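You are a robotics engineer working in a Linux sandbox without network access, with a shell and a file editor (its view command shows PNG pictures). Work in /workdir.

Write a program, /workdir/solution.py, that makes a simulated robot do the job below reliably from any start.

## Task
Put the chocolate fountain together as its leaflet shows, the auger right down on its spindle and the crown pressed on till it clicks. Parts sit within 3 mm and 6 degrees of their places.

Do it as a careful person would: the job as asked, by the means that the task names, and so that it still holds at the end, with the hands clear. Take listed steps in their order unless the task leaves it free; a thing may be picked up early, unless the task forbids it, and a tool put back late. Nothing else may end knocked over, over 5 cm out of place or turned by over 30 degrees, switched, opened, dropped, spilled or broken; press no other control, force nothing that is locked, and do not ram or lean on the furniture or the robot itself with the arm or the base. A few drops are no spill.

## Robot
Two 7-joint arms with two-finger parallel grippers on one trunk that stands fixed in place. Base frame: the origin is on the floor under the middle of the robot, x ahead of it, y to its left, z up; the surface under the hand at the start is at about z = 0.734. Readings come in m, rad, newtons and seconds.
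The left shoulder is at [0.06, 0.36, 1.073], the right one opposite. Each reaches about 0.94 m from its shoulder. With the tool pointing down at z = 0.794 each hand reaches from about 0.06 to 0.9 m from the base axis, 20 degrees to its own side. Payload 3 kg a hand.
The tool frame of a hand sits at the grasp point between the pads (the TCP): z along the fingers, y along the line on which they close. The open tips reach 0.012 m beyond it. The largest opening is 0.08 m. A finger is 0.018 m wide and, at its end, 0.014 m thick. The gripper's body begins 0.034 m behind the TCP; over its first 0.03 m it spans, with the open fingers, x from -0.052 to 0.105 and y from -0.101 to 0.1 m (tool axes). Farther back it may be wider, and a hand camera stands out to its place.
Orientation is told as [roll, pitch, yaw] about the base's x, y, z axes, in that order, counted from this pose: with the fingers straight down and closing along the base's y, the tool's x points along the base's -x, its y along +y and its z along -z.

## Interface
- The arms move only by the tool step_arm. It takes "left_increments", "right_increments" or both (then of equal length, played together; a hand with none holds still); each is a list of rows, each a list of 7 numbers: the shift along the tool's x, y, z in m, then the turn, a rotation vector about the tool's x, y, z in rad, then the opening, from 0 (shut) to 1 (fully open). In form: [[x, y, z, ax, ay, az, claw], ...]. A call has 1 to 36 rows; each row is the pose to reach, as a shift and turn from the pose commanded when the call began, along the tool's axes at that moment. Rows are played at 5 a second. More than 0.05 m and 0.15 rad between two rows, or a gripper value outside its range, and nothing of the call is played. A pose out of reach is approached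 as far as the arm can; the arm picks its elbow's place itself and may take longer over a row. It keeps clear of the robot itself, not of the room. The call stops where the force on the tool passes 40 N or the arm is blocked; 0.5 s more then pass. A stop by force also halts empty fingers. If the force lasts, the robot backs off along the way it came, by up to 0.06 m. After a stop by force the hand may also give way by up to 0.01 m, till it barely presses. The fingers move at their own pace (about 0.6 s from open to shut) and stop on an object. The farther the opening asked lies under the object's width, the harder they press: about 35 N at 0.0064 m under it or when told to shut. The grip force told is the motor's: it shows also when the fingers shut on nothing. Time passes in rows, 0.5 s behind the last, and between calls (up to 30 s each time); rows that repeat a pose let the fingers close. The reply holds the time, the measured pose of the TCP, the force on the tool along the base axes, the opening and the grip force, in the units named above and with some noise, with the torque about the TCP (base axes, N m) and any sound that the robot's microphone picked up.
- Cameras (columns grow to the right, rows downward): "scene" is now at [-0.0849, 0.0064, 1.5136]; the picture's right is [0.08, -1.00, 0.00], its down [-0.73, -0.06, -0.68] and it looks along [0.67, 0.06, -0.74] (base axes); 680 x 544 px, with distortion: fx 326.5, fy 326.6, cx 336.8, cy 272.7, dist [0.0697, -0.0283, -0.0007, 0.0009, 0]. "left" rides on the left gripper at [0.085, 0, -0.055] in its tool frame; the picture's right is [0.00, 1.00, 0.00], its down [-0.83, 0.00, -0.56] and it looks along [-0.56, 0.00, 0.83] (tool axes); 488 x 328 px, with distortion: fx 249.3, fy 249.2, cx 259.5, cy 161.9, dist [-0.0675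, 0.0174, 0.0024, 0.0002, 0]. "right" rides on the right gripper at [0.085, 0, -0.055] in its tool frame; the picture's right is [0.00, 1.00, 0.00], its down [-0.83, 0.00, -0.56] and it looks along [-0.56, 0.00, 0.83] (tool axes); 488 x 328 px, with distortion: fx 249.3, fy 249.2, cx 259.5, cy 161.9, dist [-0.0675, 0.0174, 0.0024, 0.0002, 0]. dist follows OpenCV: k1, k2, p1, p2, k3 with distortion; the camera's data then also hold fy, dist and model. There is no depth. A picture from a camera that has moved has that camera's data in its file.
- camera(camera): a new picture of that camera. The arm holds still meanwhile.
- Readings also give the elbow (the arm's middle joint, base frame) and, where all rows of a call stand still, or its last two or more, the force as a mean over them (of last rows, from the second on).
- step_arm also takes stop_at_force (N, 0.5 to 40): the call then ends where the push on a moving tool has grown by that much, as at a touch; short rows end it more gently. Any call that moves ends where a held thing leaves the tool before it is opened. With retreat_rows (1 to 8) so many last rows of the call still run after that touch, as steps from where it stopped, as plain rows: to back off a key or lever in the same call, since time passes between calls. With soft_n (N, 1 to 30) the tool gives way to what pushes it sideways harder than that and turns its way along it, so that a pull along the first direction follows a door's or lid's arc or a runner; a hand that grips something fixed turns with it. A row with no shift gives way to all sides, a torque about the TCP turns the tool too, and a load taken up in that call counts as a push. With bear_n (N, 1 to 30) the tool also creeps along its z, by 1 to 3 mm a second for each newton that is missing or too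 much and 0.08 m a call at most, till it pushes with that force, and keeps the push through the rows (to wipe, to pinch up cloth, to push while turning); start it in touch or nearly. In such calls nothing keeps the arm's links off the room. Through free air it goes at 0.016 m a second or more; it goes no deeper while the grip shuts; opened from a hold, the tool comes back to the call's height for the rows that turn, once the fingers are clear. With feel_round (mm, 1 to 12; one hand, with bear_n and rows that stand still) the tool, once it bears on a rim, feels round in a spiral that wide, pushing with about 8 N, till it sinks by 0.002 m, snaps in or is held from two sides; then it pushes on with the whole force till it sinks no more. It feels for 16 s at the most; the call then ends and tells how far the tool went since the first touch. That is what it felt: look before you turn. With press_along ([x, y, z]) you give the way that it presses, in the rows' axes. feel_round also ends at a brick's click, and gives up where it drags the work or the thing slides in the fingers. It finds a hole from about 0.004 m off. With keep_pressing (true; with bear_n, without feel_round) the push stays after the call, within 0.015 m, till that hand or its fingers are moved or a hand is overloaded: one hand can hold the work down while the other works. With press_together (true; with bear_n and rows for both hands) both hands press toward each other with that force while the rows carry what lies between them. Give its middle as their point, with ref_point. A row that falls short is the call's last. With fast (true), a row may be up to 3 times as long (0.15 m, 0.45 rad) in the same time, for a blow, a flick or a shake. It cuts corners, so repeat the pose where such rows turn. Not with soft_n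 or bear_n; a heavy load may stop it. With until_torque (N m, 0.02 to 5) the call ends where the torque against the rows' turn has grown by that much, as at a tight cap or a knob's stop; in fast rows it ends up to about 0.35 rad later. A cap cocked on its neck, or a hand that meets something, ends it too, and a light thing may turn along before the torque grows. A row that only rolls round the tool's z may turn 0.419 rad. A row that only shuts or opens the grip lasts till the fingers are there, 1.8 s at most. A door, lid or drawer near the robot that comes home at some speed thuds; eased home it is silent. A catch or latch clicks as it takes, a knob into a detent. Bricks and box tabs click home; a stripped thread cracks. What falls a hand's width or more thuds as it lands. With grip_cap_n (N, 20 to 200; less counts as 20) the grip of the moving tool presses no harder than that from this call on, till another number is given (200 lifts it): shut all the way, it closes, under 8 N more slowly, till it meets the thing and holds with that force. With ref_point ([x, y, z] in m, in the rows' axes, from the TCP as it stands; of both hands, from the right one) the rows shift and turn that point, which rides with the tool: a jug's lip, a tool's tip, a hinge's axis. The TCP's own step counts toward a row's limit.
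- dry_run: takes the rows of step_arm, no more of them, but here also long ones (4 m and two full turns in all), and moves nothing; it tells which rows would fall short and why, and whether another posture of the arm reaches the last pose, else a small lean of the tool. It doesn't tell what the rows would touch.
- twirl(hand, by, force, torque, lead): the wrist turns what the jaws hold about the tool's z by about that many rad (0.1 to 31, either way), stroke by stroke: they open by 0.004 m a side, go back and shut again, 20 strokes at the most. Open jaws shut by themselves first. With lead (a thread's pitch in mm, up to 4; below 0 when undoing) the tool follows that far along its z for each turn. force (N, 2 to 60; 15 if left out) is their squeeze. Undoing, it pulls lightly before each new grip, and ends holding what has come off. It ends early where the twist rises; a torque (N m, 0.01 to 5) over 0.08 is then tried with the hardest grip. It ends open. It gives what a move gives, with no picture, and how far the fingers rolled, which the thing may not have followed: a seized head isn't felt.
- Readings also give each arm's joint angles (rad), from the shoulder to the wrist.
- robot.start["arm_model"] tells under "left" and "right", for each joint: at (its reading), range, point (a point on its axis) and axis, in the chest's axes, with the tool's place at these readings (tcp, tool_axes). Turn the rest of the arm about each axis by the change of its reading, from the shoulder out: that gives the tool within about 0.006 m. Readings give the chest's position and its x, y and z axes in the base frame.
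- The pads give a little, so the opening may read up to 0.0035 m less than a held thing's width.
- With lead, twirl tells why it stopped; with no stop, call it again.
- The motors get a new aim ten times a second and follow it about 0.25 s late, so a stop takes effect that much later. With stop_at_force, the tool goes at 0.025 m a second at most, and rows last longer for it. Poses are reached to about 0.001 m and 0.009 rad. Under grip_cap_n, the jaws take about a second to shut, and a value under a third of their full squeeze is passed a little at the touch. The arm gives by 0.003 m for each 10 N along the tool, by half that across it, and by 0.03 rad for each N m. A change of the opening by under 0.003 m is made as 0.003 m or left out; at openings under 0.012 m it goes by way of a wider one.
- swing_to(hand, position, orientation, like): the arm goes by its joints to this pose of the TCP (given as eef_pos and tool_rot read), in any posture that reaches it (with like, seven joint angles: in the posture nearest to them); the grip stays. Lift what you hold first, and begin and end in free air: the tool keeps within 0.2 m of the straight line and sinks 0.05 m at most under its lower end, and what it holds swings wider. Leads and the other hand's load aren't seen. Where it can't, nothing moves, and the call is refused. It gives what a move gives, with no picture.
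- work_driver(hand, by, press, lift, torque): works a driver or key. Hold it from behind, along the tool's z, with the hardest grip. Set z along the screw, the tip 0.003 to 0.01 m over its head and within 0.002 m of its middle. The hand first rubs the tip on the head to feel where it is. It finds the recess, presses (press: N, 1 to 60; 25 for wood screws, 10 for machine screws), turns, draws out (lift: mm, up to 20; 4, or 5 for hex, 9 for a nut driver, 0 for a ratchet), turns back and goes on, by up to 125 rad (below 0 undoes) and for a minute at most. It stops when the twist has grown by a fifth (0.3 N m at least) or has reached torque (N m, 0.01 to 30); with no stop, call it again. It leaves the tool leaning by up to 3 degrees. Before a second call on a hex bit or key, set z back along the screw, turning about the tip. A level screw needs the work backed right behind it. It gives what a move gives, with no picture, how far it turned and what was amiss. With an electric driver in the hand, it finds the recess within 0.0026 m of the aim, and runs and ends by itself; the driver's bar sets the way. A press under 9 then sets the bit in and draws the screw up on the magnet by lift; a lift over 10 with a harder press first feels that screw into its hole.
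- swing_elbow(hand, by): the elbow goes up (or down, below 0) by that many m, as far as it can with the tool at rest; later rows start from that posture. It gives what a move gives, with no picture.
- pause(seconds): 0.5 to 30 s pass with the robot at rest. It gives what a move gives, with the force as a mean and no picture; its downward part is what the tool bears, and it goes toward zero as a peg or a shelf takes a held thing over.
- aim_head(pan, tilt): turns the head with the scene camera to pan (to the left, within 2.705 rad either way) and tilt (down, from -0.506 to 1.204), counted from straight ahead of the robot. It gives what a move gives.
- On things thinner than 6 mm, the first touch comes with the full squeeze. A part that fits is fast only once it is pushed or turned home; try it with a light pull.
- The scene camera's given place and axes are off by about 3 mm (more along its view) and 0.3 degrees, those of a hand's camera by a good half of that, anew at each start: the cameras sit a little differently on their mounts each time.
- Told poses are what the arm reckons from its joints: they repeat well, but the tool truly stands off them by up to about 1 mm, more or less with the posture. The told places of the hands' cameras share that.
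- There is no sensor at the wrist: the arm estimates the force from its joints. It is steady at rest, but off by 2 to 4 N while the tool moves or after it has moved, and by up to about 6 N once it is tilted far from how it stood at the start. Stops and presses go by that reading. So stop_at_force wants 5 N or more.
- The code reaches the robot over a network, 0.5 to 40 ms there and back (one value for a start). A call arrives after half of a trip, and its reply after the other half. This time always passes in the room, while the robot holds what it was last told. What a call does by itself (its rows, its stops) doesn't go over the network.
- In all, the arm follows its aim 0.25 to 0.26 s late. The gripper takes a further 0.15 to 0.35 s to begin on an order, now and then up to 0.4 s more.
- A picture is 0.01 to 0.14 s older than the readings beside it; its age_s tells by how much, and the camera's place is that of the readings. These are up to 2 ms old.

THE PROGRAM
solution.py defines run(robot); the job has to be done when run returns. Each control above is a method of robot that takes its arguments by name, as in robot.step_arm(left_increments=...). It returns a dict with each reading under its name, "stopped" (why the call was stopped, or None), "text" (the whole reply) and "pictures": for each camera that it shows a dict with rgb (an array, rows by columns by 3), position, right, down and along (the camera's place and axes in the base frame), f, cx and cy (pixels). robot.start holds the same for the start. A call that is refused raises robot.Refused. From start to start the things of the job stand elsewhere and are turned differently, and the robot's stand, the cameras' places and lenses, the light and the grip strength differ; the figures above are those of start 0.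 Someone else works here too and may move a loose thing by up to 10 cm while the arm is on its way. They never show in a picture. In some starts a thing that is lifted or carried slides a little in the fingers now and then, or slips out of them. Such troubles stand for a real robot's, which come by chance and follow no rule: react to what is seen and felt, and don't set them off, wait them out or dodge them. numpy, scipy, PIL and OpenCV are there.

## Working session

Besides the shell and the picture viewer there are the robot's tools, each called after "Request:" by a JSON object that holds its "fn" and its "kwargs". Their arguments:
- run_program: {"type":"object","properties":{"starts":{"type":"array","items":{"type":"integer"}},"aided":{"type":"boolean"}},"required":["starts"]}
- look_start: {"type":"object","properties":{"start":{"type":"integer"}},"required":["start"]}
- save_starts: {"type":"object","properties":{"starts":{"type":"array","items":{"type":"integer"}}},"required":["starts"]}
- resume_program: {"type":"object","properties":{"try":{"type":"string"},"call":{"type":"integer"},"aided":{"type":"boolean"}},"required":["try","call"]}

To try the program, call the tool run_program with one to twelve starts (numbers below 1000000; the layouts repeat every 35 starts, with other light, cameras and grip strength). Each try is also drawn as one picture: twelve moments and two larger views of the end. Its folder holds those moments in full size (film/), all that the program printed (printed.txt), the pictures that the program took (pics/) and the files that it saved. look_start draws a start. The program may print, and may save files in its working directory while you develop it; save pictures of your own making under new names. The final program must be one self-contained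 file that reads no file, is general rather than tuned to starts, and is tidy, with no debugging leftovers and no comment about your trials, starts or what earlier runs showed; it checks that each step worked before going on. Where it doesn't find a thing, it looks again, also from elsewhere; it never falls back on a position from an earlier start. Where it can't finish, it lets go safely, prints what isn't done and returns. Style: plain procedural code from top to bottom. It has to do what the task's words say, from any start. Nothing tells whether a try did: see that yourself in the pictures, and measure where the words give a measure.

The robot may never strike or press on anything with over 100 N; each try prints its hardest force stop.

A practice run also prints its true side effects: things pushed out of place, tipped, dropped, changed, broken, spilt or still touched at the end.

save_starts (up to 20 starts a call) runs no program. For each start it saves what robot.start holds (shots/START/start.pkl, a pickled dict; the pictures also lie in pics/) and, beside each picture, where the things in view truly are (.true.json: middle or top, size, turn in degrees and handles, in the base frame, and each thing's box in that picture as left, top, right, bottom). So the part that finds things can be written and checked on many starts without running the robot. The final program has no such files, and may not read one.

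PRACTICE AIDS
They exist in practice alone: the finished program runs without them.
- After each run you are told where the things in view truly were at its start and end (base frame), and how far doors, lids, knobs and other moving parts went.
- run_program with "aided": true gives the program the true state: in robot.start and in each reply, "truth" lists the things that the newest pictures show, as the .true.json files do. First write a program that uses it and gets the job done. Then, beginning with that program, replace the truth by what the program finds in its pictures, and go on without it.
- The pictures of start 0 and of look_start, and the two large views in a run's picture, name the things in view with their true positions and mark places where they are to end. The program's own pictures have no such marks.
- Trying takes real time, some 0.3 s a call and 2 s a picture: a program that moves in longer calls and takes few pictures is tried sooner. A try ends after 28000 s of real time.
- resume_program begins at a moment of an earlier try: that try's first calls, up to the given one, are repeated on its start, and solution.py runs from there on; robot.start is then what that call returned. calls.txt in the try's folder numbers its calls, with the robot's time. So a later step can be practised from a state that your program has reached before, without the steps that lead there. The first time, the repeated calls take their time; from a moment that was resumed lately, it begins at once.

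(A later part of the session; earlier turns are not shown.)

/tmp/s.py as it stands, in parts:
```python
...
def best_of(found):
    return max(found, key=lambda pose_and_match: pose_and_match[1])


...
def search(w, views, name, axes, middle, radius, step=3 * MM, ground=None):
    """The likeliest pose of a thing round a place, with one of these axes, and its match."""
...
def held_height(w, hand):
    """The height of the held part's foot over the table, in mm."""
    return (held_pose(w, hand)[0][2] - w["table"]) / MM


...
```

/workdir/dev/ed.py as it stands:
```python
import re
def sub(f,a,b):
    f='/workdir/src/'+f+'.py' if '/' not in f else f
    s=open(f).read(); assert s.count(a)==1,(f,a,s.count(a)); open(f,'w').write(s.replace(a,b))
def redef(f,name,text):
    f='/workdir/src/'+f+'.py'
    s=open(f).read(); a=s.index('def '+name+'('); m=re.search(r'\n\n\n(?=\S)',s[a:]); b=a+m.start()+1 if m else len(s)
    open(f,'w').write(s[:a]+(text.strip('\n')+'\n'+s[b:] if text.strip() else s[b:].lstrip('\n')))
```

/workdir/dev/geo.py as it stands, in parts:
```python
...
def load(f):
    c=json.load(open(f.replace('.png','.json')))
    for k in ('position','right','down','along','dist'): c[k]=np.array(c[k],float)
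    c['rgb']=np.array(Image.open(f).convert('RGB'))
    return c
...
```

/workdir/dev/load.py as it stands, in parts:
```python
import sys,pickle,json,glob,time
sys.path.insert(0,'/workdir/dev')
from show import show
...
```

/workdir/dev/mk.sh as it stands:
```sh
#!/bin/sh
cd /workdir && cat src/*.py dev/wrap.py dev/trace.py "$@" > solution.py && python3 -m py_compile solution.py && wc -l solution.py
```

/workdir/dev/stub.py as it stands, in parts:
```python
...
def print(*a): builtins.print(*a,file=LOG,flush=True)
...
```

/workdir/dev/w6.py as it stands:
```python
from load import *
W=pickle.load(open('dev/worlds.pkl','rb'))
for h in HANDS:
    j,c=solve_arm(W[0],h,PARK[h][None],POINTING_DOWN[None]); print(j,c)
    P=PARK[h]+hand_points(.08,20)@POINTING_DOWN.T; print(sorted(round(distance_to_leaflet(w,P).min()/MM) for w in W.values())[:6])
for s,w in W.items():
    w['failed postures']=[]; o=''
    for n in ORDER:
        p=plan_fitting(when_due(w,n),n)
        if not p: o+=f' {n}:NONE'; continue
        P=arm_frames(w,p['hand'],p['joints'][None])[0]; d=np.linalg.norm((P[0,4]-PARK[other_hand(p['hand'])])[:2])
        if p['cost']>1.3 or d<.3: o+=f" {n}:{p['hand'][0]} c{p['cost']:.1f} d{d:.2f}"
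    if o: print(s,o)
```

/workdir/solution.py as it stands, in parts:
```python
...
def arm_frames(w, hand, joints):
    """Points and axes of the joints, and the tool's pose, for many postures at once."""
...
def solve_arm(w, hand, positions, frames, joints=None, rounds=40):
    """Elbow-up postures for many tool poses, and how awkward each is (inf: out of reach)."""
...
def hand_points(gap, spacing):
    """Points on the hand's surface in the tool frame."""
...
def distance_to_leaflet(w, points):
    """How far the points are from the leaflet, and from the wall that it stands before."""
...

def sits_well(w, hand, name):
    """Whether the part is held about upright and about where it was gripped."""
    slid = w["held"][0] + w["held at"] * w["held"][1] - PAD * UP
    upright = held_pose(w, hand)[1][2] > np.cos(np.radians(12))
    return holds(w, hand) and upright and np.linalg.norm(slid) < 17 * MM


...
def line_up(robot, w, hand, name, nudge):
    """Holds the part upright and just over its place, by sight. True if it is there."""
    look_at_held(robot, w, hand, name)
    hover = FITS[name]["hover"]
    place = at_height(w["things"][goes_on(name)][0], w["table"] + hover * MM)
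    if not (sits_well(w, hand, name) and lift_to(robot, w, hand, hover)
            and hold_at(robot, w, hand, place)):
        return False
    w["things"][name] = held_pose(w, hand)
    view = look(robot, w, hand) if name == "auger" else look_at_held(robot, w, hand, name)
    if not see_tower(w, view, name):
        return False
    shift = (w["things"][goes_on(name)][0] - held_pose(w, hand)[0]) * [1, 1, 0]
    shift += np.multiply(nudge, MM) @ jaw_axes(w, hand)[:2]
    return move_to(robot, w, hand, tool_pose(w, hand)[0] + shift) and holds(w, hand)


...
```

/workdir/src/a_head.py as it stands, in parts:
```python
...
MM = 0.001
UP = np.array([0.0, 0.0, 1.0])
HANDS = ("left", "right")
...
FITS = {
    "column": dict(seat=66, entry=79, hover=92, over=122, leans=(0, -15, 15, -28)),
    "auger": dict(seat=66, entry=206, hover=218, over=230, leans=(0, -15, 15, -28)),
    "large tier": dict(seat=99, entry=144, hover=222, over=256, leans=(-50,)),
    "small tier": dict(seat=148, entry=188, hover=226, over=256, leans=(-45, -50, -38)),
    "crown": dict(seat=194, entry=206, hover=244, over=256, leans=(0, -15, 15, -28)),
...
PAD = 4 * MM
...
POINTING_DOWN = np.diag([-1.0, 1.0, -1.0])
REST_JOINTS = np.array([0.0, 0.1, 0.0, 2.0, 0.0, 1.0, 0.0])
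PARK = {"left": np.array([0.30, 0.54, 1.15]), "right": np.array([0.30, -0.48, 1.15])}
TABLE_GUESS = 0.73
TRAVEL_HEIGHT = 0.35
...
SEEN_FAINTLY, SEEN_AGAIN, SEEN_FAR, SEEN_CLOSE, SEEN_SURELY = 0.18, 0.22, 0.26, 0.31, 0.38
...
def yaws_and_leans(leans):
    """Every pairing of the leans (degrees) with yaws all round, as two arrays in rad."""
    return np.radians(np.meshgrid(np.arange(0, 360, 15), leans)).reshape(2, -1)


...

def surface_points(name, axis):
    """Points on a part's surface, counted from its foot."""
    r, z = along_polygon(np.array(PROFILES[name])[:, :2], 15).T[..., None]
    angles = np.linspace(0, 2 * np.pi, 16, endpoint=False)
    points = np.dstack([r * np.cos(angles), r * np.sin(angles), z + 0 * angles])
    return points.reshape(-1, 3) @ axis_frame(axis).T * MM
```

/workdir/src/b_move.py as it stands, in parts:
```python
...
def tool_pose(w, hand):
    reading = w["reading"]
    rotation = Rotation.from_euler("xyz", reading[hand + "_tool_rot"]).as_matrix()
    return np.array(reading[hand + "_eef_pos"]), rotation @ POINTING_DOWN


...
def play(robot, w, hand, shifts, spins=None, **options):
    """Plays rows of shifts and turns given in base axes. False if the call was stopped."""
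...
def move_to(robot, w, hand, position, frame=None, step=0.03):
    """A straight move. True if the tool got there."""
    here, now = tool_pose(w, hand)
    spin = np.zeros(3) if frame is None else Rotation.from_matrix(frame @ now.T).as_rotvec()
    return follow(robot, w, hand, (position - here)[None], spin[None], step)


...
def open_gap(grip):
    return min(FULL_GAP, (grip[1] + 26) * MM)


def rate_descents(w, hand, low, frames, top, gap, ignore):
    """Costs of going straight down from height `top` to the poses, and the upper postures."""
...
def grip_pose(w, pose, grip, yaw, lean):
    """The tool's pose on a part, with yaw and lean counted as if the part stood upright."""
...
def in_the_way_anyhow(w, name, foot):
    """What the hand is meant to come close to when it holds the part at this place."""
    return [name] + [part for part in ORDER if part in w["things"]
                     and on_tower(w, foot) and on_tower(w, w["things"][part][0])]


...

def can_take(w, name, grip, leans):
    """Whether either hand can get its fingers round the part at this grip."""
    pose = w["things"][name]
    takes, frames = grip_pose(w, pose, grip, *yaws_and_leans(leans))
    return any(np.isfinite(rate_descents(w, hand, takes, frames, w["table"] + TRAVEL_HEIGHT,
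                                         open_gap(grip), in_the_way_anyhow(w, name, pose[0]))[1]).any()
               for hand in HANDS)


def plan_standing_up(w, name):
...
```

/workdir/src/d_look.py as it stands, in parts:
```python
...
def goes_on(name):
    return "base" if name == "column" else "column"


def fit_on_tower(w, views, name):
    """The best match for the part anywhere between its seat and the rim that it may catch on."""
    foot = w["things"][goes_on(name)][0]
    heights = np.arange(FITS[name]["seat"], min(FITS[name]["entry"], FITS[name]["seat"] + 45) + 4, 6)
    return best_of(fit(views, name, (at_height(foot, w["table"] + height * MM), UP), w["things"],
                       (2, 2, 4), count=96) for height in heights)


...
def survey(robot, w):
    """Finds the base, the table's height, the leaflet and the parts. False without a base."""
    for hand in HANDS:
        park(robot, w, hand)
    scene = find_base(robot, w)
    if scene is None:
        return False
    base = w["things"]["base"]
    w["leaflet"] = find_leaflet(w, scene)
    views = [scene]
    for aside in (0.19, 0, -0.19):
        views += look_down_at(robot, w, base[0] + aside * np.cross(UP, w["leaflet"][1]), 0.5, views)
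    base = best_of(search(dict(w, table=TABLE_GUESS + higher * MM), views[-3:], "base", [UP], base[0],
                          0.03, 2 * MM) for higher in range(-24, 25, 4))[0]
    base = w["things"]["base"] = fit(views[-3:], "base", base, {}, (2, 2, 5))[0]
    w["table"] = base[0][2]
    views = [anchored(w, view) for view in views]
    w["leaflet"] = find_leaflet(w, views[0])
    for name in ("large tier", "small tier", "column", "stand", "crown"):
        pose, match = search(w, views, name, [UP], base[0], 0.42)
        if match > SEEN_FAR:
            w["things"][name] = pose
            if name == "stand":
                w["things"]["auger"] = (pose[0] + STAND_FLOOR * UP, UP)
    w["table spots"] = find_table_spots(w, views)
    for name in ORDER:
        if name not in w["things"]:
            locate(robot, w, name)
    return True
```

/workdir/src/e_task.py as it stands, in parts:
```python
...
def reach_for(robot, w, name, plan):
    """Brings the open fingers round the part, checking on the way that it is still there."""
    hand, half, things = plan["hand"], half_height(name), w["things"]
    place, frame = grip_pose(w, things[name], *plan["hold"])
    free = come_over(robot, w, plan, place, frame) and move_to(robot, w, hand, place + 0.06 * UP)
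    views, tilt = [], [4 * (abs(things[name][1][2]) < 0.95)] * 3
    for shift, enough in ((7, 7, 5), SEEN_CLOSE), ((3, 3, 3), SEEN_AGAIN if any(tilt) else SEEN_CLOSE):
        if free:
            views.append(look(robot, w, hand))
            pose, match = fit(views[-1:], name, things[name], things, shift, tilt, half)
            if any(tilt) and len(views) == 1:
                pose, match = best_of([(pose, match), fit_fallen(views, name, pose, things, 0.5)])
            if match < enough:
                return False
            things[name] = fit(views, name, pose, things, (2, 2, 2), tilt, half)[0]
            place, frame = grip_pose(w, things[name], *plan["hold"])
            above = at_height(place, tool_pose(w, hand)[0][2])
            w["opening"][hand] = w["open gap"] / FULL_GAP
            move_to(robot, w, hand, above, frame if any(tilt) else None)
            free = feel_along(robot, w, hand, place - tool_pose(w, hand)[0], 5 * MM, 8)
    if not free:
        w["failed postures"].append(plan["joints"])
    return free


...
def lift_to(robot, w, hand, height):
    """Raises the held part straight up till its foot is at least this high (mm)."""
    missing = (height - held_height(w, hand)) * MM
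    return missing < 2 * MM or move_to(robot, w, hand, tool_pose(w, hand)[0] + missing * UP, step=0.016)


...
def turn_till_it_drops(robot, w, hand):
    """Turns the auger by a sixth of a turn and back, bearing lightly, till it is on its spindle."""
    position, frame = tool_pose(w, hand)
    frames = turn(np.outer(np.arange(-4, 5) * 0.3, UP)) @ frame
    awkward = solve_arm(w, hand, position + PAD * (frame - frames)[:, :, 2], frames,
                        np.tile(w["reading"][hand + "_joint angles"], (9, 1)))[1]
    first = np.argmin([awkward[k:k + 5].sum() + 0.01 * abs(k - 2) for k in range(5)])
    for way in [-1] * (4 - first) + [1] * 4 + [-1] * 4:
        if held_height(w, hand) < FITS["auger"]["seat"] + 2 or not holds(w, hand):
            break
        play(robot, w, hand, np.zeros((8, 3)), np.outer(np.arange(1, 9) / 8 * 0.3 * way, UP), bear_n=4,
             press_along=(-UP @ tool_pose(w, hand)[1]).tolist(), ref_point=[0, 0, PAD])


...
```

```bash
cd /workdir && cat > /tmp/e.py <<'EOF'
import sys; sys.path.insert(0,'/workdir/dev')
from ed import *
sub('a_head','np.array([0.30, 0.54, 1.15]), "right": np.array([0.30, -0.48, 1.15])','np.array([0.33, 0.50, 1.15]), "right": np.array([0.33, -0.41, 1.15])')
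sub('a_head','\n\n\n\ndef surface_points','\n\n\ndef surface_points')
redef('b_move','can_take','''
def can_take(w, name, grip, leans):
    """Whether either hand can get its fingers round the part at this grip."""
    pose, top, gap = w["things"][name], w["table"] + TRAVEL_HEIGHT, open_gap(grip)
    takes, frames = grip_pose(w, pose, grip, *yaws_and_leans(leans))
    ignore = in_the_way_anyhow(w, name, pose[0])
    return any(np.isfinite(rate_descents(w, hand, takes, frames, top, gap, ignore)[1]).any()
               for hand in HANDS)
''')
sub('d_look','''    foot = w["things"][goes_on(name)][0]
    heights = np.arange(FITS[name]["seat"], min(FITS[name]["entry"], FITS[name]["seat"] + 45) + 4, 6)
''','''    foot, seat = w["things"][goes_on(name)][0], FITS[name]["seat"]
    heights = np.arange(seat, min(FITS[name]["entry"], seat + 45) + 4, 6)
''')
sub('d_look','''    base = best_of(search(dict(w, table=TABLE_GUESS + higher * MM), views[-3:], "base", [UP], base[0],
                          0.03, 2 * MM) for higher in range(-24, 25, 4))[0]
''','''    base = best_of(search(dict(w, table=table), views[-3:], "base", [UP], base[0], 0.03, 2 * MM)
                   for table in TABLE_GUESS + np.arange(-24, 25, 4) * MM)[0]
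''')
sub('e_task','''    for shift, enough in ((7, 7, 5), SEEN_CLOSE), ((3, 3, 3), SEEN_AGAIN if any(tilt) else SEEN_CLOSE):
''','''    between_fingers = SEEN_AGAIN if any(tilt) else SEEN_CLOSE
    for shift, enough in ((7, 7, 5), SEEN_CLOSE), ((3, 3, 3), between_fingers):
''')
sub('e_task','''    missing = (height - held_height(w, hand)) * MM
    return missing < 2 * MM or move_to(robot, w, hand, tool_pose(w, hand)[0] + missing * UP, step=0.016)
''','''    here, missing = tool_pose(w, hand)[0], (height - held_height(w, hand)) * MM
    return missing < 2 * MM or move_to(robot, w, hand, here + missing * UP, step=0.016)
''')
sub('e_task','''        play(robot, w, hand, np.zeros((8, 3)), np.outer(np.arange(1, 9) / 8 * 0.3 * way, UP), bear_n=4,
             press_along=(-UP @ tool_pose(w, hand)[1]).tolist(), ref_point=[0, 0, PAD])
''','''        spins = np.outer(np.arange(1, 9) / 8 * 0.3 * way, UP)
        play(robot, w, hand, 0 * spins, spins, bear_n=4, ref_point=[0, 0, PAD],
             press_along=(-UP @ tool_pose(w, hand)[1]).tolist())
''')
for f in ('b_move','c_see','d_look','e_task'):
    p=f'/workdir/src/{f}.py'; s=open(p).read(); open(p,'w').write('\n\n'+s.strip('\n')+'\n')
EOF
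python3 /tmp/e.py && cat src/*.py > /tmp/final.py && awk 'length>100{print FILENAME": "FNR}' /tmp/final.py; python3 - <<'EOF'
import ast,re
s=open('/tmp/final.py').read(); t=ast.parse(s)
names=[]
for n in t.body:
    if isinstance(n,ast.FunctionDef): names.append(n.name)
    elif isinstance(n,ast.Assign):
        for x in ast.walk(n.targets[0]):
            if isinstance(x,ast.Name): names.append(x.id)
loads=[x.id for x in ast.walk(t) if isinstance(x,ast.Name) and isinstance(x.ctx,ast.Load)]
print('unused',[n for n in names if n not in loads])
import builtins
for n in t.body:
    if isinstance(n,ast.FunctionDef):
        st={x.id for x in ast.walk(n) if isinstance(x,ast.Name) and isinstance(x.ctx,ast.Store)}|{x.arg for x in ast.walk(n) if isinstance(x,ast.arg)}|{x.name for x in ast.walk(n) if isinstance(x,ast.FunctionDef)}
        ld={x.id for x in ast.walk(n) if isinstance(x,ast.Name) and isinstance(x.ctx,ast.Load)}
        u=st-ld-{n.name,'_'}
        if u: print(n.name,'unused locals',u)
        und=ld-st-set(names)-set(dir(builtins))-{'np','cv2','Rotation'}
        if und: print(n.name,'undefined',und)
print(re.findall(r'\n{4,}',s))
EOF
sh dev/mk.sh; time python3 dev/w6.py; cat dev/wrap.py dev/trace.py
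```

```text
unused ['run']
sits_well unused locals {'name'}
['\n\n\n\n']
1582 solution.py
[[-0.48 -0.83  0.    2.59 -0.    1.38 -0.48]] [0.]
[444, 559, 568, 656, 665, 686]
[[-0.18 -0.93 -0.    2.64  0.    1.43 -0.18]] [0.]
[96, 133, 176, 186, 195, 212]
0  small tier:l c0.3 d0.29
3  column:l c1.7 d0.71
6  large tier:NONE small tier:l c0.4 d0.29
12  crown:r c1.4 d0.74
16  large tier:NONE
21  small tier:l c0.4 d0.28
22  small tier:l c0.5 d0.29
25  small tier:l c0.5 d0.28
29  small tier:l c0.4 d0.28
33  small tier:l c0.4 d0.29


# ---- development only
import pickle, sys as _sys, traceback as _tb, zlib
TN={'base':'fountain base','stand':'auger stand','column':'fountain column','auger':'fountain auger','large tier':'large fountain tier','small tier':'small fountain tier','crown':'fountain crown','leaflet':'fountain leaflet'}
np.set_printoptions(precision=1,suppress=True,linewidth=200)
_LOG=open('log.txt','w'); _REC=[]; _T={}
def log(*a): print(*a,file=_LOG,flush=True)
class Spy:
    def __init__(s,robot):
        s.r=robot; s.start=robot.start; s.Refused=robot.Refused; s.reading=robot.start; s.upd(robot.start)
    def upd(s,r):
        T={t['name']:t for t in r.get('truth',[])}
        _T.update({n:T[t] for n,t in TN.items() if t in T}); s.fresh=[n for n in TN if TN[n] in T]
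    def __getattr__(s,k):
        def call(**kw):
            st=[f for f in _tb.extract_stack()[:-1] if f.name not in('run','wrapped','<listcomp>','play','follow','look')]
            try: r=getattr(s.r,k)(**kw)
            except s.Refused as e: log('    REFUSED',k,st[-1].name,str(e)[:200]); raise
            if k=='camera':
                s.upd(r); c=kw['camera']; _T['fresh']=s.fresh
                _REC.append(dict(tag=st[-1].name,name=_T.get('part'),cam=c,pic=r['pictures'][c],reading={a:b for a,b in s.reading.items() if a not in('pictures','truth','arm_model','text')},T=dict(_T),fresh=s.fresh))
                log(f'   pic {len(_REC)-1} {c} {st[-1].name}')
            elif 'time' in r:
                s.reading=r
                if r['stopped'] or r.get('heard'): log('    STOP',st[-2].name,st[-1].name,str(r['stopped'])[:60],r.get('heard',''),r['left_force'],r['right_force'])
            return r
        return call
def _trace(n,fmt):
    f=globals()[n]
    def wrapped(*a,**k):
        r=f(*a,**k); o=fmt(r,*a,**k)
        if o: log(o)
        return r
    globals()[n]=wrapped
def _err(name,pose):
    t=_T.get(name); c=pose[0]+pose[1]*BULK[name][-1][2]*MM/2; tilt=np.degrees(np.arccos(np.clip(pose[1][2],-1,1)))
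    return f"tilt {tilt:.1f} "+(f"err {(c-t['centre'])/MM} true tilt {t['tilt']}{'' if name in _T['fresh'] else ' (stale)'}" if t else f"at {c/MM}")
_run=run
def run(robot):
    try: _run(Spy(robot))
    except Exception: log(_tb.format_exc()); raise
    finally: pickle.dump(_REC,open('rec.pkl','wb'))
def _caller(): return [f.name for f in _tb.extract_stack() if f.name not in('wrapped','<lambda>','_caller','_ff','_pf','<genexpr>','best_of','<listcomp>')][-1]
def _ff(r,views,name,pose,others,shift,*a,**k):
    c=_caller()
    if c in('search','anchored','fit_on_tower') or c=='fit_fallen' and len(views)>1: return
    return f"    fit {c} {name} {shift} m {r[1]:.2f} d {(r[0][0]-pose[0])/MM} "+_err('column' if 'neck' in name else name,r[0])
_trace('fit',_ff)
_trace('search',lambda r,w,v,n,rests,*a,**k:f"    search {n} x{len(rests)} m {r[1]:.2f} "+_err(n,r[0]))
_trace('fit_on_tower',lambda r,w,v,n:f"    on_tower {n} m {r[1]:.2f} h {(r[0][0][2]-w['table'])/MM:.1f} "+_err(n,r[0]))
def _pf(r,w,n):
    _T['part']=n
    if r and _caller()=='bring_within_reach' or _caller().startswith('plan_'): return
    return f"PLAN {_caller()} {n} "+(f"{r['hand']} grip {r['hold'][0][0]} lean {np.degrees(r['hold'][2]):.0f} cost {r['cost']:.1f} {r['joints']}" if r else 'NONE')+f" t {w['reading']['time']}"
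_trace('plan_fitting',_pf); _trace('plan_standing_up',_pf); _trace('plan_laying_free',_pf)
for _n in('reach_for','take','put_on','locate','set_aside','assemble','push_free','clear_the_way'): _trace(_n,lambda r,robot,w,n,*a,_n=_n:f"  {'' if r and _n not in('locate','set_aside','push_free','clear_the_way') else '!'}{_n} {n} {r}"+(f" gap {w['reading'][a[0]['hand']+'_finger_gap']} table err {(w['table']-_T['base']['foot_top_z'][0])/MM if 'base' in _T else 0:.1f}" if _n=='take' else ''))
for _n in('carry','line_up','slide_on','seen_on'): _trace(_n,lambda r,robot,w,h,n,*a,_n=_n:f"  {'' if r else '!'}{_n} {n} {r} h {held_height(w,h):.1f} F {w['reading'][h+'_force']} gap {w['reading'][h+'_finger_gap']}")
_trace('turn_till_it_drops',lambda r,robot,w,h:f"  turned h {held_height(w,h):.1f}")
_trace('swing',lambda r,*a:None if r else '  !swing '+_caller())
_trace('press_crown',lambda r,robot,w:f"  {'' if r else '!'}press {r} t {w['reading']['time']}")
def _ft(r,w,v,n,mid,rad):
    t=_T.get(n); r=r[0]
    if t: return f"!  find {n} m {r[1]:.2f} "+_err(n,r[0])+f" r {np.linalg.norm(np.subtract(t['centre'],_T['base']['centre'])[:2])/MM:.0f} z {(t['centre'][2]-w['table'])/MM:.0f}"
_trace('find',_ft)
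real	1m21.030s
user	1m15.731s
sys	0m5.090s
```

```bash
cd /workdir && cat > /tmp/e.py <<'EOF'
import sys,re; sys.path.insert(0,'/workdir/dev')
from ed import *
sub('e_task','def sits_well(w, hand, name):','def sits_well(w, hand):')
sub('e_task','sits_well(w, hand, name) and','sits_well(w, hand) and')
p='/workdir/src/a_head.py'; s=open(p).read(); open(p,'w').write(s.rstrip('\n')+'\n')
EOF
python3 /tmp/e.py; sh dev/mk.sh; cat > dev/w7.py <<'EOF'
from load import *
W=pickle.load(open('dev/worlds.pkl','rb'))
for h,P in (('right',PARK['right']),('right',np.array([.36,-.40,1.15])),('left',PARK['left'])):
    o=[]
    for w in W.values():
        j,c=solve_arm(w,h,P[None],POINTING_DOWN[None]); pts=arm_frames(w,h,j)[0][0]
        o.append([*distance_to_leaflet(w,pts[[0,3,4]]),distance_to_leaflet(w,P+hand_points(.08,20)@POINTING_DOWN.T).min()])
    print(h,P,np.min(o,0)/MM)
EOF
python3 dev/w7.py; cat src/*.py > solution.py; python3 -m py_compile solution.py; grep -c "" solution.py; grep -n -i "log(\|pickle\|open(" solution.py
```

```text
1581 solution.py
right [ 0.33 -0.41  1.15] [381.38 522.29 252.86  96.1 ]
right [ 0.36 -0.4   1.15] [381.38 496.98 241.61  88.15]
left [0.33 0.5  1.15] [709.06 991.36 599.1  443.53]
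1516
683:    warmth = cv2.GaussianBlur(np.log((rgb[..., 0] + 40) / (rgb[..., 2] + 40)), (0, 0), 0.7 * ZOOM)
955:    return np.log(np.maximum(view["rgb"], 5) / np.median(sample(view, "rgb", spots[bare]) + 1, 0))
```

Request:
{"fn": "run_program", "kwargs": {"starts": [70,71,72,73,74,75,76,77,78,79,80,81]}}

```text
start 70: the program ran to its end; ended at 285 s after 182 calls; force stops 0; side effects: none; picture: runs/020_start70/film.png
truly, at the start (base frame, m): fountain base middle [0.591, 0.141, 0.773], turned -128.0 degrees; fountain column middle [0.736, 0.342, 0.794], turned 137.0 degrees; fountain auger middle [0.459, 0.063, 0.817], turned -132.0 degrees; large fountain tier middle [0.802, 0.232, 0.743], turned 70.0 degrees; small fountain tier middle [0.554, -0.062, 0.741], turned -9.0 degrees; fountain crown middle [0.419, -0.037, 0.735], turned -10.0 degrees; fountain leaflet middle [0.824, -0.095, 0.857], turned -121.0 degrees; auger stand middle [0.459, 0.063, 0.747], turned -132.0 degrees
truly, at the end (base frame, m): fountain base middle [0.591, 0.141, 0.773], turned -128.0 degrees; fountain column middle [0.591, 0.142, 0.86], turned 122.0 degrees; fountain auger middle [0.591, 0.141, 0.875], turned -118.0 degrees; large fountain tier middle [0.591, 0.141, 0.842], turned 2.0 degrees; small fountain tier middle [0.591, 0.142, 0.889], turned 54.0 degrees; fountain crown middle [0.591, 0.142, 0.929], turned 22.0 degrees
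The fountain is put together.

start 71: the program ran to its end; ended at 237 s after 148 calls; force stops 0; side effects: none; picture: runs/020_start71/film.png
truly, at the start (base frame, m): fountain base middle [0.663, 0.092, 0.775], turned -109.0 degrees; fountain column middle [0.597, 0.257, 0.796], turned -123.0 degrees; fountain auger middle [0.585, -0.064, 0.819], turned -117.0 degrees; large fountain tier middle [0.799, 0.329, 0.745], turned -174.0 degrees; small fountain tier middle [0.71, -0.101, 0.743], turned -3.0 degrees; fountain crown middle [0.487, -0.131, 0.737], turned 169.0 degrees; auger stand middle [0.585, -0.064, 0.749], turned -117.0 degrees
truly, at the end (base frame, m): fountain base middle [0.663, 0.092, 0.775], turned -109.0 degrees; fountain column middle [0.663, 0.092, 0.862], turned -137.0 degrees; fountain auger middle [0.663, 0.093, 0.877], turned -102.0 degrees; large fountain tier middle [0.663, 0.092, 0.844], turned 141.0 degrees; small fountain tier middle [0.663, 0.092, 0.891], turned -3.0 degrees; fountain crown middle [0.663, 0.092, 0.931], turned -161.0 degrees
The fountain is put together.

start 72: the program ran to its end; ended at 240 s after 151 calls; force stops 0; side effects: none; picture: runs/020_start72/film.png
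truly, at the start (base frame, m): fountain base middle [0.661, 0.083, 0.773], turned 60.0 degrees; fountain column middle [0.744, 0.315, 0.794], turned 98.0 degrees; fountain auger middle [0.46, -0.008, 0.817], turned -115.0 degrees; large fountain tier middle [0.894, 0.186, 0.743], turned -44.0 degrees; small fountain tier middle [0.543, -0.15, 0.741], turned 22.0 degrees; fountain crown middle [0.385, -0.074, 0.735], turned 178.0 degrees; auger stand middle [0.46, -0.008, 0.747], turned -115.0 degrees; fountain leaflet middle [0.839, -0.172, 0.857], turned -124.0 degrees
truly, at the end (base frame, m): fountain base middle [0.661, 0.083, 0.773], turned 60.0 degrees; fountain column middle [0.661, 0.084, 0.86], turned 83.0 degrees; fountain auger middle [0.661, 0.083, 0.875], turned -48.0 degrees; large fountain tier middle [0.661, 0.084, 0.842], turned -120.0 degrees; small fountain tier middle [0.661, 0.084, 0.889], turned -38.0 degrees; fountain crown middle [0.661, 0.084, 0.929], turned -152.0 degrees
The fountain is put together.

start 73: the program ran to its end; ended at 236 s after 152 calls; force stops 0; side effects: none; picture: runs/020_start73/film.png
truly, at the start (base frame, m): fountain base middle [0.721, 0.205, 0.784], turned -138.0 degrees; fountain column middle [0.903, 0.126, 0.805], turned 17.0 degrees; fountain auger middle [0.561, 0.041, 0.828], turned -145.0 degrees; large fountain tier middle [0.872, 0.33, 0.754], turned 72.0 degrees; small fountain tier middle [0.671, -0.062, 0.752], turned 110.0 degrees; fountain crown middle [0.46, 0.019, 0.746], turned 41.0 degrees; auger stand middle [0.561, 0.041, 0.758], turned -145.0 degrees
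truly, at the end (base frame, m): fountain base middle [0.721, 0.205, 0.784], turned -138.0 degrees; fountain column middle [0.722, 0.204, 0.871], turned 17.0 degrees; fountain auger middle [0.721, 0.204, 0.886], turned -131.0 degrees; large fountain tier middle [0.722, 0.204, 0.853], turned 12.0 degrees; small fountain tier middle [0.722, 0.205, 0.9], turned 141.0 degrees; fountain crown middle [0.722, 0.204, 0.94], turned 71.0 degrees
The fountain is put together.

start 74: the program ran to its end; ended at 222 s after 143 calls; force stops 0; side effects: none; picture: runs/020_start74/film.png
truly, at the start (base frame, m): fountain base middle [0.756, 0.153, 0.779], turned -129.0 degrees; fountain column middle [0.787, 0.386, 0.8], turned 69.0 degrees; fountain auger middle [0.579, 0.176, 0.823], turned -132.0 degrees; large fountain tier middle [0.902, 0.328, 0.749], turned 121.0 degrees; small fountain tier middle [0.655, -0.061, 0.748], turned 115.0 degrees; fountain crown middle [0.509, 0.051, 0.741], turned -68.0 degrees; auger stand middle [0.579, 0.176, 0.753], turned -132.0 degrees
truly, at the end (base frame, m): fountain base middle [0.756, 0.153, 0.779], turned -129.0 degrees; fountain column middle [0.757, 0.153, 0.866], turned 54.0 degrees; fountain auger middle [0.756, 0.153, 0.881], turned -132.0 degrees; large fountain tier middle [0.757, 0.153, 0.849], turned 77.0 degrees; small fountain tier middle [0.756, 0.153, 0.896], turned 130.0 degrees; fountain crown middle [0.757, 0.153, 0.935], turned -53.0 degrees
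The fountain is put together.

start 75: the program ran to its end; ended at 239 s after 163 calls; force stops 0; side effects: none; picture: runs/020_start75/film.png
truly, at the start (base frame, m): fountain base middle [0.705, 0.084, 0.771], turned 63.0 degrees; fountain column middle [0.588, 0.203, 0.792], turned -147.0 degrees; fountain auger middle [0.479, 0.126, 0.815], turned -131.0 degrees; large fountain tier middle [0.911, 0.332, 0.741], turned -19.0 degrees; small fountain tier middle [0.622, -0.075, 0.739], turned 67.0 degrees; fountain crown middle [0.496, -0.037, 0.733], turned -178.0 degrees; auger stand middle [0.479, 0.126, 0.744], turned -131.0 degrees
truly, at the end (base frame, m): fountain base middle [0.705, 0.084, 0.771], turned 63.0 degrees; fountain column middle [0.705, 0.085, 0.858], turned -146.0 degrees; fountain auger middle [0.705, 0.084, 0.873], turned -132.0 degrees; large fountain tier middle [0.705, 0.085, 0.84], turned 39.0 degrees; small fountain tier middle [0.705, 0.085, 0.887], turned 86.0 degrees; fountain crown middle [0.705, 0.085, 0.927], turned -163.0 degrees
The fountain is put together.

start 76: the program ran to its end; ended at 307 s after 192 calls; force stops 0; side effects: none; picture: runs/020_start76/film.png
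truly, at the start (base frame, m): fountain base middle [0.72, 0.035, 0.779], turned 147.0 degrees; fountain column middle [0.752, 0.314, 0.8], turned -17.0 degrees; fountain auger middle [0.555, 0.096, 0.823], turned -133.0 degrees; large fountain tier middle [0.9, 0.138, 0.749], turned 133.0 degrees; small fountain tier middle [0.523, -0.053, 0.747], turned 126.0 degrees; fountain crown middle [0.611, -0.104, 0.741], turned -140.0 degrees; auger stand middle [0.555, 0.096, 0.753], turned -133.0 degrees
truly, at the end (base frame, m): fountain base middle [0.72, 0.035, 0.779], turned 147.0 degrees; fountain column middle [0.72, 0.035, 0.866], turned -32.0 degrees; fountain auger middle [0.72, 0.035, 0.881], turned -168.0 degrees; large fountain tier middle [0.721, 0.034, 0.848], turned 58.0 degrees; small fountain tier middle [0.721, 0.036, 0.895], turned 96.0 degrees; fountain crown middle [0.72, 0.035, 0.935], turned 171.0 degrees
The fountain is put together.

start 77: the program ran to its end; ended at 383 s after 237 calls; force stops 0; side effects: none; picture: runs/020_start77/film.png
truly, at the start (base frame, m): fountain base middle [0.732, 0.112, 0.784], turned -130.0 degrees; fountain column middle [0.582, 0.196, 0.805], turned -114.0 degrees; fountain auger middle [0.527, 0.006, 0.828], turned -158.0 degrees; large fountain tier middle [0.872, 0.325, 0.754], turned 36.0 degrees; small fountain tier middle [0.689, -0.065, 0.752], turned 63.0 degrees; fountain crown middle [0.642, -0.194, 0.746], turned -97.0 degrees; auger stand middle [0.527, 0.006, 0.757], turned -158.0 degrees
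truly, at the end (base frame, m): fountain base middle [0.732, 0.112, 0.784], turned -130.0 degrees; fountain column middle [0.732, 0.112, 0.871], turned -113.0 degrees; fountain auger middle [0.732, 0.112, 0.886], turned 160.0 degrees; large fountain tier middle [0.731, 0.111, 0.853], turned -23.0 degrees; small fountain tier middle [0.732, 0.112, 0.9], turned 77.0 degrees; fountain crown middle [0.732, 0.112, 0.94], turned -63.0 degrees
The fountain is put together.

start 78: the program ran to its end; ended at 449 s after 274 calls; force stops 0; side effects: none; picture: runs/020_start78/film.png
truly, at the start (base frame, m): fountain base middle [0.651, -0.008, 0.772], turned -132.0 degrees; fountain column middle [0.387, 0.053, 0.793], turned -56.0 degrees; fountain auger middle [0.432, -0.039, 0.816], turned -150.0 degrees; large fountain tier middle [0.767, 0.187, 0.742], turned 56.0 degrees; small fountain tier middle [0.516, -0.173, 0.741], turned 3.0 degrees; fountain crown middle [0.382, -0.125, 0.734], turned 163.0 degrees; fountain leaflet middle [0.798, -0.176, 0.856], turned -135.0 degrees; auger stand middle [0.432, -0.039, 0.746], turned -150.0 degrees
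truly, at the end (base frame, m): fountain base middle [0.651, -0.008, 0.772], turned -132.0 degrees; fountain column middle [0.651, -0.009, 0.859], turned -72.0 degrees; fountain auger middle [0.651, -0.008, 0.874], turned -134.0 degrees; large fountain tier middle [0.651, -0.009, 0.842], turned 30.0 degrees; small fountain tier middle [0.652, -0.009, 0.889], turned 16.0 degrees; fountain crown middle [0.651, -0.009, 0.928], turned 45.0 degrees
The fountain is put together.

start 79: the program ran to its end; ended at 298 s after 187 calls; force stops 0; side effects: none; picture: runs/020_start79/film.png
truly, at the start (base frame, m): fountain base middle [0.738, 0.092, 0.77], turned 99.0 degrees; fountain column middle [0.567, 0.291, 0.791], turned 177.0 degrees; fountain auger middle [0.57, -0.001, 0.814], turned -56.0 degrees; large fountain tier middle [0.725, 0.332, 0.74], turned -154.0 degrees; small fountain tier middle [0.794, -0.101, 0.738], turned -67.0 degrees; fountain crown middle [0.684, -0.13, 0.732], turned -109.0 degrees; auger stand middle [0.57, -0.001, 0.744], turned -56.0 degrees
truly, at the end (base frame, m): fountain base middle [0.738, 0.092, 0.77], turned 99.0 degrees; fountain column middle [0.738, 0.091, 0.857], turned 163.0 degrees; fountain auger middle [0.738, 0.092, 0.872], turned -64.0 degrees; large fountain tier middle [0.738, 0.09, 0.839], turned -160.0 degrees; small fountain tier middle [0.738, 0.091, 0.886], turned -55.0 degrees; fountain crown middle [0.738, 0.091, 0.926], turned -83.0 degrees
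The fountain is put together.

start 80: the program ran to its end; ended at 247 s after 152 calls; force stops 0; side effects: none; picture: runs/020_start80/film.png
truly, at the start (base frame, m): fountain base middle [0.736, 0.077, 0.783], turned -106.0 degrees; fountain column middle [0.614, 0.269, 0.804], turned 61.0 degrees; fountain auger middle [0.554, 0.071, 0.827], turned -94.0 degrees; large fountain tier middle [0.795, 0.394, 0.753], turned -110.0 degrees; small fountain tier middle [0.778, -0.121, 0.751], turned -176.0 degrees; fountain crown middle [0.542, -0.067, 0.745], turned 103.0 degrees; auger stand middle [0.554, 0.071, 0.756], turned -94.0 degrees
truly, at the end (base frame, m): fountain base middle [0.736, 0.077, 0.783], turned -106.0 degrees; fountain column middle [0.736, 0.076, 0.87], turned 46.0 degrees; fountain auger middle [0.736, 0.077, 0.885], turned -44.0 degrees; large fountain tier middle [0.736, 0.076, 0.852], turned -139.0 degrees; small fountain tier middle [0.737, 0.077, 0.899], turned -162.0 degrees; fountain crown middle [0.736, 0.076, 0.939], turned 118.0 degrees
The fountain is put together.

start 81: the program ran to its end; ended at 265 s after 169 calls; force stops 0; side effects: none; picture: runs/020_start81/film.png
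truly, at the start (base frame, m): fountain base middle [0.509, 0.097, 0.77], turned -104.0 degrees; fountain column middle [0.673, 0.138, 0.791], turned -154.0 degrees; fountain auger middle [0.486, -0.044, 0.814], turned -99.0 degrees; large fountain tier middle [0.657, 0.394, 0.74], turned -85.0 degrees; small fountain tier middle [0.641, -0.105, 0.738], turned -87.0 degrees; fountain crown middle [0.455, -0.127, 0.732], turned 180.0 degrees; fountain leaflet middle [0.922, 0.082, 0.853], turned -112.0 degrees; auger stand middle [0.486, -0.044, 0.743], turned -99.0 degrees
truly, at the end (base frame, m): fountain base middle [0.509, 0.097, 0.77], turned -104.0 degrees; fountain column middle [0.509, 0.097, 0.857], turned -168.0 degrees; fountain auger middle [0.509, 0.097, 0.872], turned -33.0 degrees; large fountain tier middle [0.509, 0.097, 0.839], turned -100.0 degrees; small fountain tier middle [0.509, 0.097, 0.886], turned -56.0 degrees; fountain crown middle [0.509, 0.097, 0.926], turned -164.0 degrees
The fountain is put together.
```

```bash
cd /workdir && cp -r src src_v2 && cp solution.py /tmp/solution_v2.py; ls runs/020_start78; head -5 runs/020_start78/calls.txt; for s in 70 71 72 73 74 75 76 77 78 79 80 81; do echo "== $s"; grep -i -n "stop\|refus\|left the\|thud" runs/020_start$s/calls.txt | grep -v stop_at_force | cut -c1-160 | head -5; done
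```

```text
calls.txt
film
film.png
pics
printed.txt
solution.py
1 1.0 s step_arm
2 2.8 s swing_to
3 4.1 s step_arm
4 6.3 s swing_to
5 6.4 s camera
== 70
== 71
== 72
== 73
== 74
== 75
== 76
== 77
== 78
== 79
== 80
== 81
```

View /workdir/runs/020_start78/film.png

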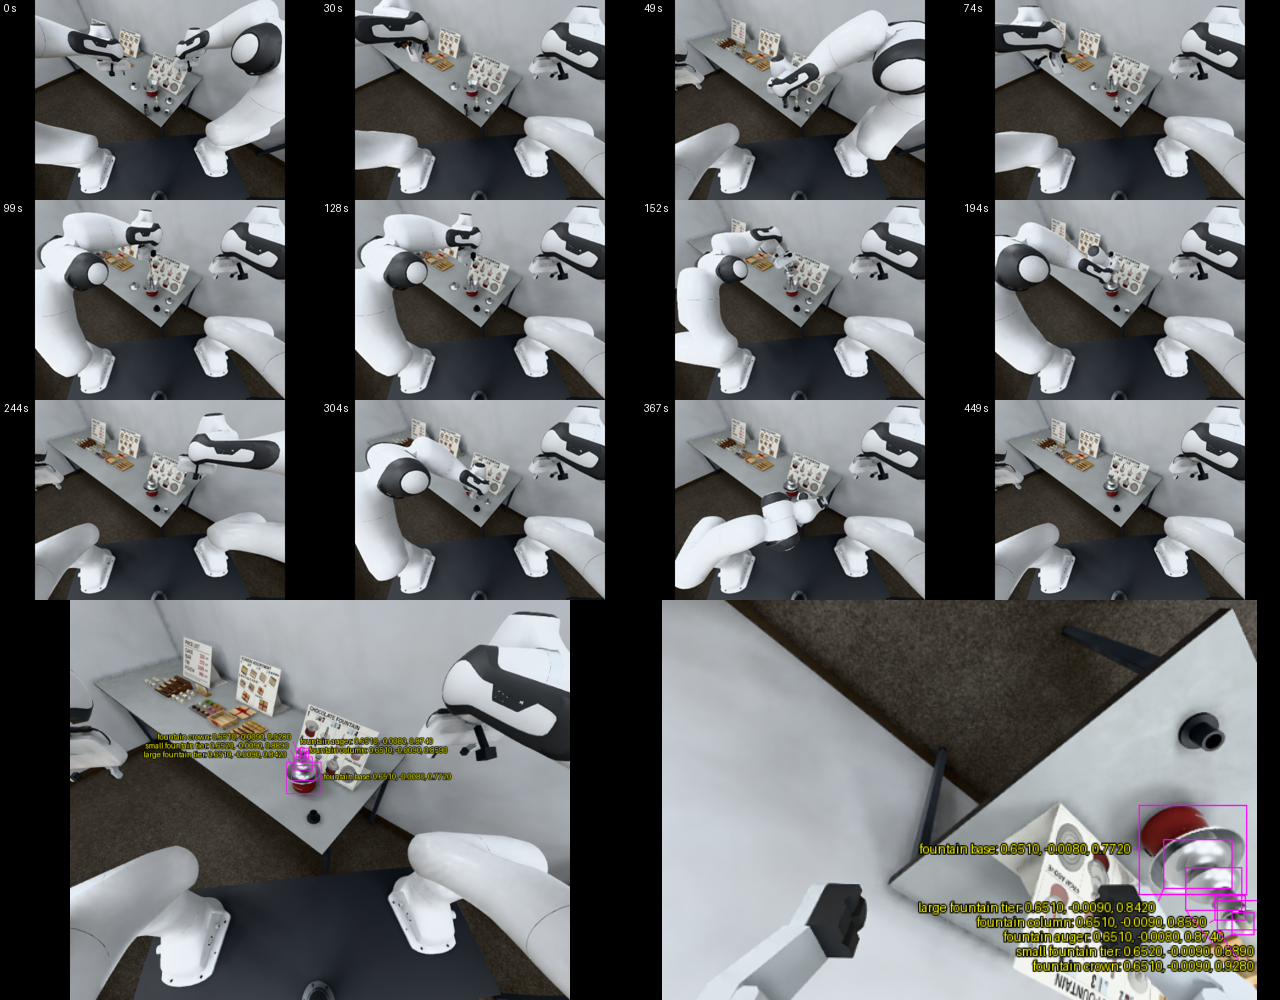

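```bash
cd /workdir && cat > dev/mm.py <<'EOF'
import sys,glob,cv2,numpy as np
d=sys.argv[1]; a=int(sys.argv[2]) if len(sys.argv)>2 else 0; b=int(sys.argv[3]) if len(sys.argv)>3 else 999
fs=sorted(glob.glob(f'runs/{d}/pics/*.png'))[a:b]; W,H=200,134; ims=[]
for k,f in enumerate(fs):
    im=cv2.resize(cv2.imread(f),(W,H),interpolation=cv2.INTER_AREA); cv2.putText(im,f.split('/')[-1][:-4],(2,11),0,.4,(0,255,0),1); ims.append(im)
while len(ims)%8: ims.append(ims[0]*0)
cv2.imwrite('/tmp/mm.png',np.vstack([np.hstack(ims[i:i+8]) for i in range(0,len(ims),8)])); print(len(fs))
EOF
for s in 70 71 72 73 74 75 76 77 78 79 80 81; do echo -n "$s:$(ls runs/020_start$s/pics/*.png | wc -l) "; done; python3 dev/mm.py 020_start78
```

```text
70:43 71:33 72:33 73:35 74:33 75:39 76:43 77:55 78:57 79:42 80:33 81:38 57
```

View /tmp/mm.png

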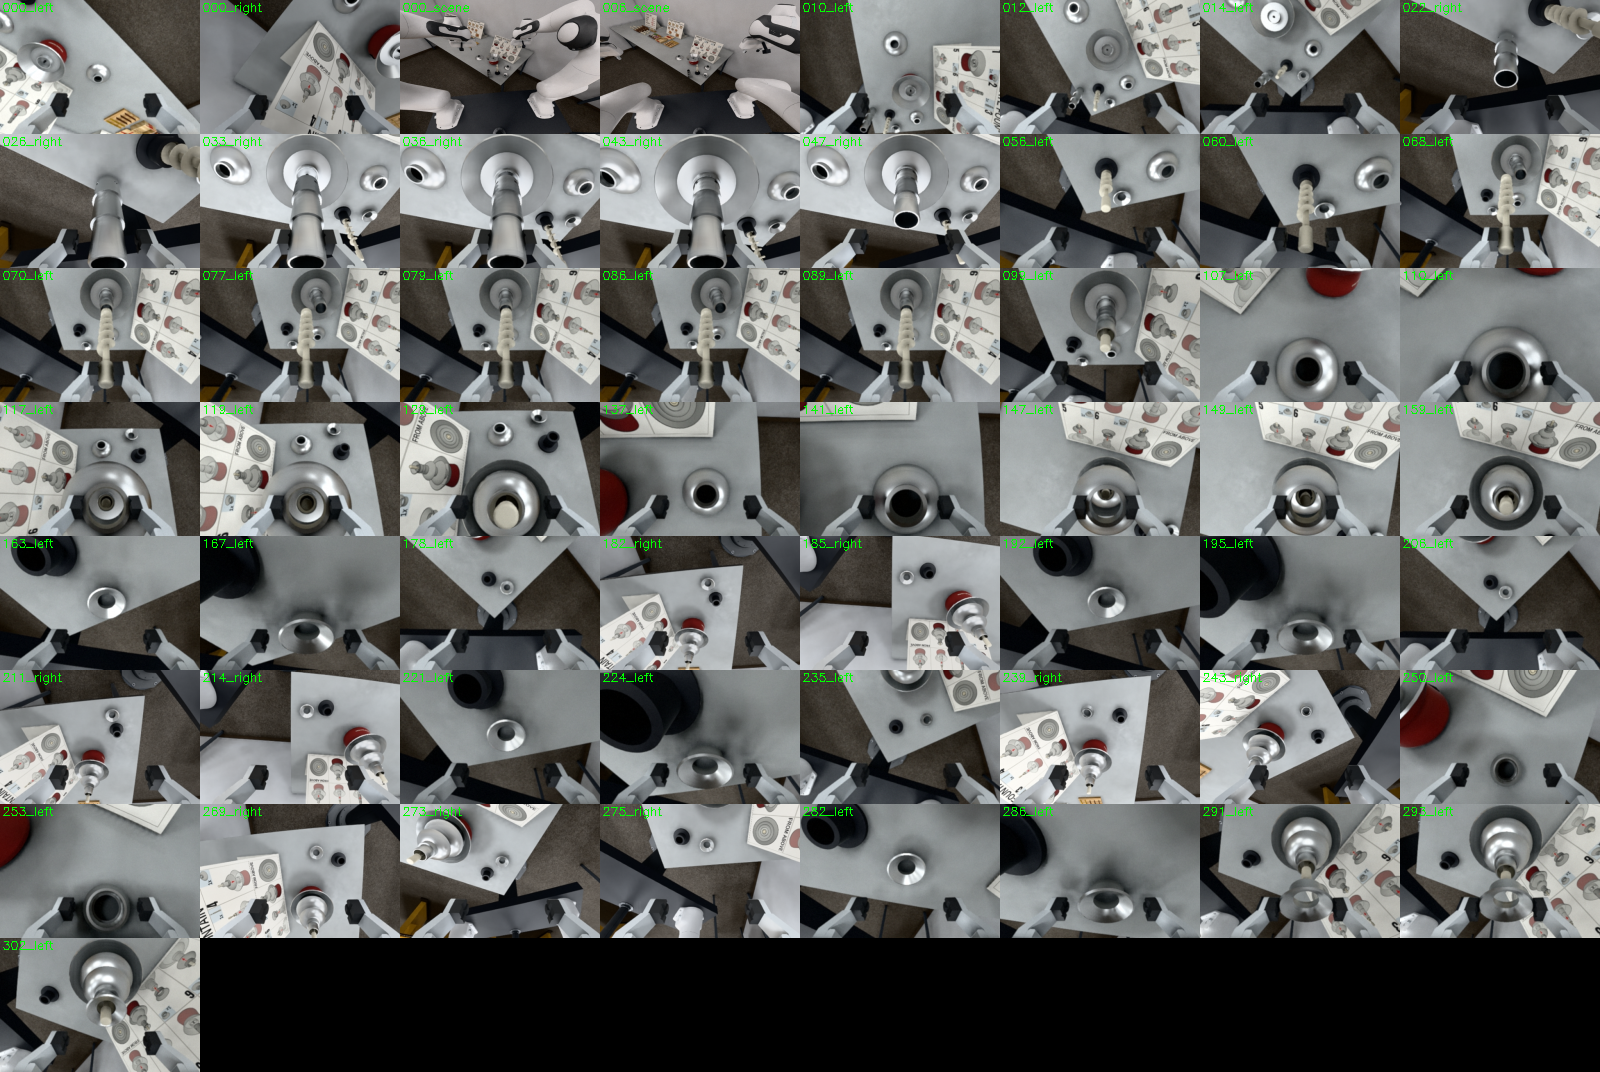

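```bash
cd /workdir && sed -n 148,215p runs/020_start78/calls.txt | tr '\n' ';'; sh dev/mk.sh; cat dev/an.py
```

```text
148 228.6 s step_arm;149 229.8 s swing_to;150 229.9 s camera;151 232.1 s swing_to;152 233.9 s swing_to;153 236.6 s swing_to;154 236.6 s camera;155 239.2 s swing_to;156 241.0 s swing_to;157 241.0 s camera;158 243.6 s swing_to;159 245.4 s swing_to;160 247.4 s swing_to;161 249.4 s swing_to;162 251.9 s step_arm;163 251.9 s camera;164 252.9 s step_arm;165 256.1 s step_arm;166 256.1 s camera;167 257.1 s step_arm;168 257.8 s step_arm;169 259.4 s step_arm;170 261.1 s step_arm;171 262.4 s step_arm;172 263.9 s step_arm;173 264.7 s step_arm;174 267.1 s step_arm;175 268.3 s swing_to;176 268.3 s camera;177 270.3 s swing_to;178 272.1 s swing_to;179 274.0 s swing_to;180 274.0 s camera;181 276.6 s swing_to;182 278.4 s swing_to;183 278.4 s camera;184 281.7 s swing_to;185 283.6 s swing_to;186 285.4 s swing_to;187 288.0 s swing_to;188 291.3 s step_arm;189 291.3 s camera;190 292.3 s step_arm;191 295.4 s step_arm;192 295.4 s camera;193 296.5 s step_arm;194 297.2 s step_arm;195 298.8 s step_arm;196 301.4 s step_arm;197 302.5 s step_arm;198 304.1 s step_arm;199 304.8 s step_arm;200 307.0 s step_arm;201 308.2 s swing_to;202 308.2 s camera;203 311.1 s swing_to;204 312.9 s swing_to;205 315.6 s swing_to;206 315.6 s camera;207 328.2 s swing_to;208 329.8 s swing_to;209 329.8 s camera;210 338.1 s swing_to;211 341.0 s swing_to;212 342.9 s swing_to;213 345.4 s swing_to;214 348.1 s step_arm;215 348.1 s camera;1581 solution.py
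import sys,glob,re
# prints only the unusual lines of each log
for f in sorted(glob.glob(f'runs/{sys.argv[1]}*/log.txt'),key=lambda f:int(re.search(r'start(\d+)',f)[1])):
    out=[]; small=None
    for l in open(f):
        l=l.strip(); m=re.search(r' m (-?[\d.]+)',l); m=float(m[1]) if m else None
        e=re.search(r'err \[([^\]]*)\]',l); e=max(abs(float(x)) for x in e[1].split()) if e and 'stale' not in l else 0
        keep=l.startswith('!') or 'REFUSED' in l or 'NONE' in l or 'Error' in l or 'thud' in l
        if l.startswith('STOP'): keep|=not(l.startswith('STOP lower_to feel_along stopped') and 'force' in l or 'snap' in l)
        if l.startswith('fit look_at_held'):
            if '(1.5' in l: small=m; keep|=e>2.5
            else: keep|=m>small+.04 and max(abs(float(x)) for x in re.search(r'd \[([^\]]*)\]',l)[1].split())>2
        elif l.startswith('fit'): keep|=(m<.3 or e>2.5) and 'survey' not in l
        elif l.startswith('search'): keep|=not out and ((m>.26 and e>6 and 'base' not in l) or (m<.28 and 0<e<6))
        if l.startswith(('!take','!put_on','!reach_for')) and out and not out[-1].startswith('!locate'): keep=False
        if keep: out.append(re.sub(r' +',' ',re.sub(r'(\.\d)\d(?=[ \]]+[-\d\]t ])',r'\1',l) if 0 else l).replace('stopped in row','row').replace('true tilt','tt').replace('tilt 0.0 ','')[:125])
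    if out: print(f[5:-8]); print('\n'.join('  '+l for l in out[:int(sys.argv[2]) if len(sys.argv)>2 else 12]))
```

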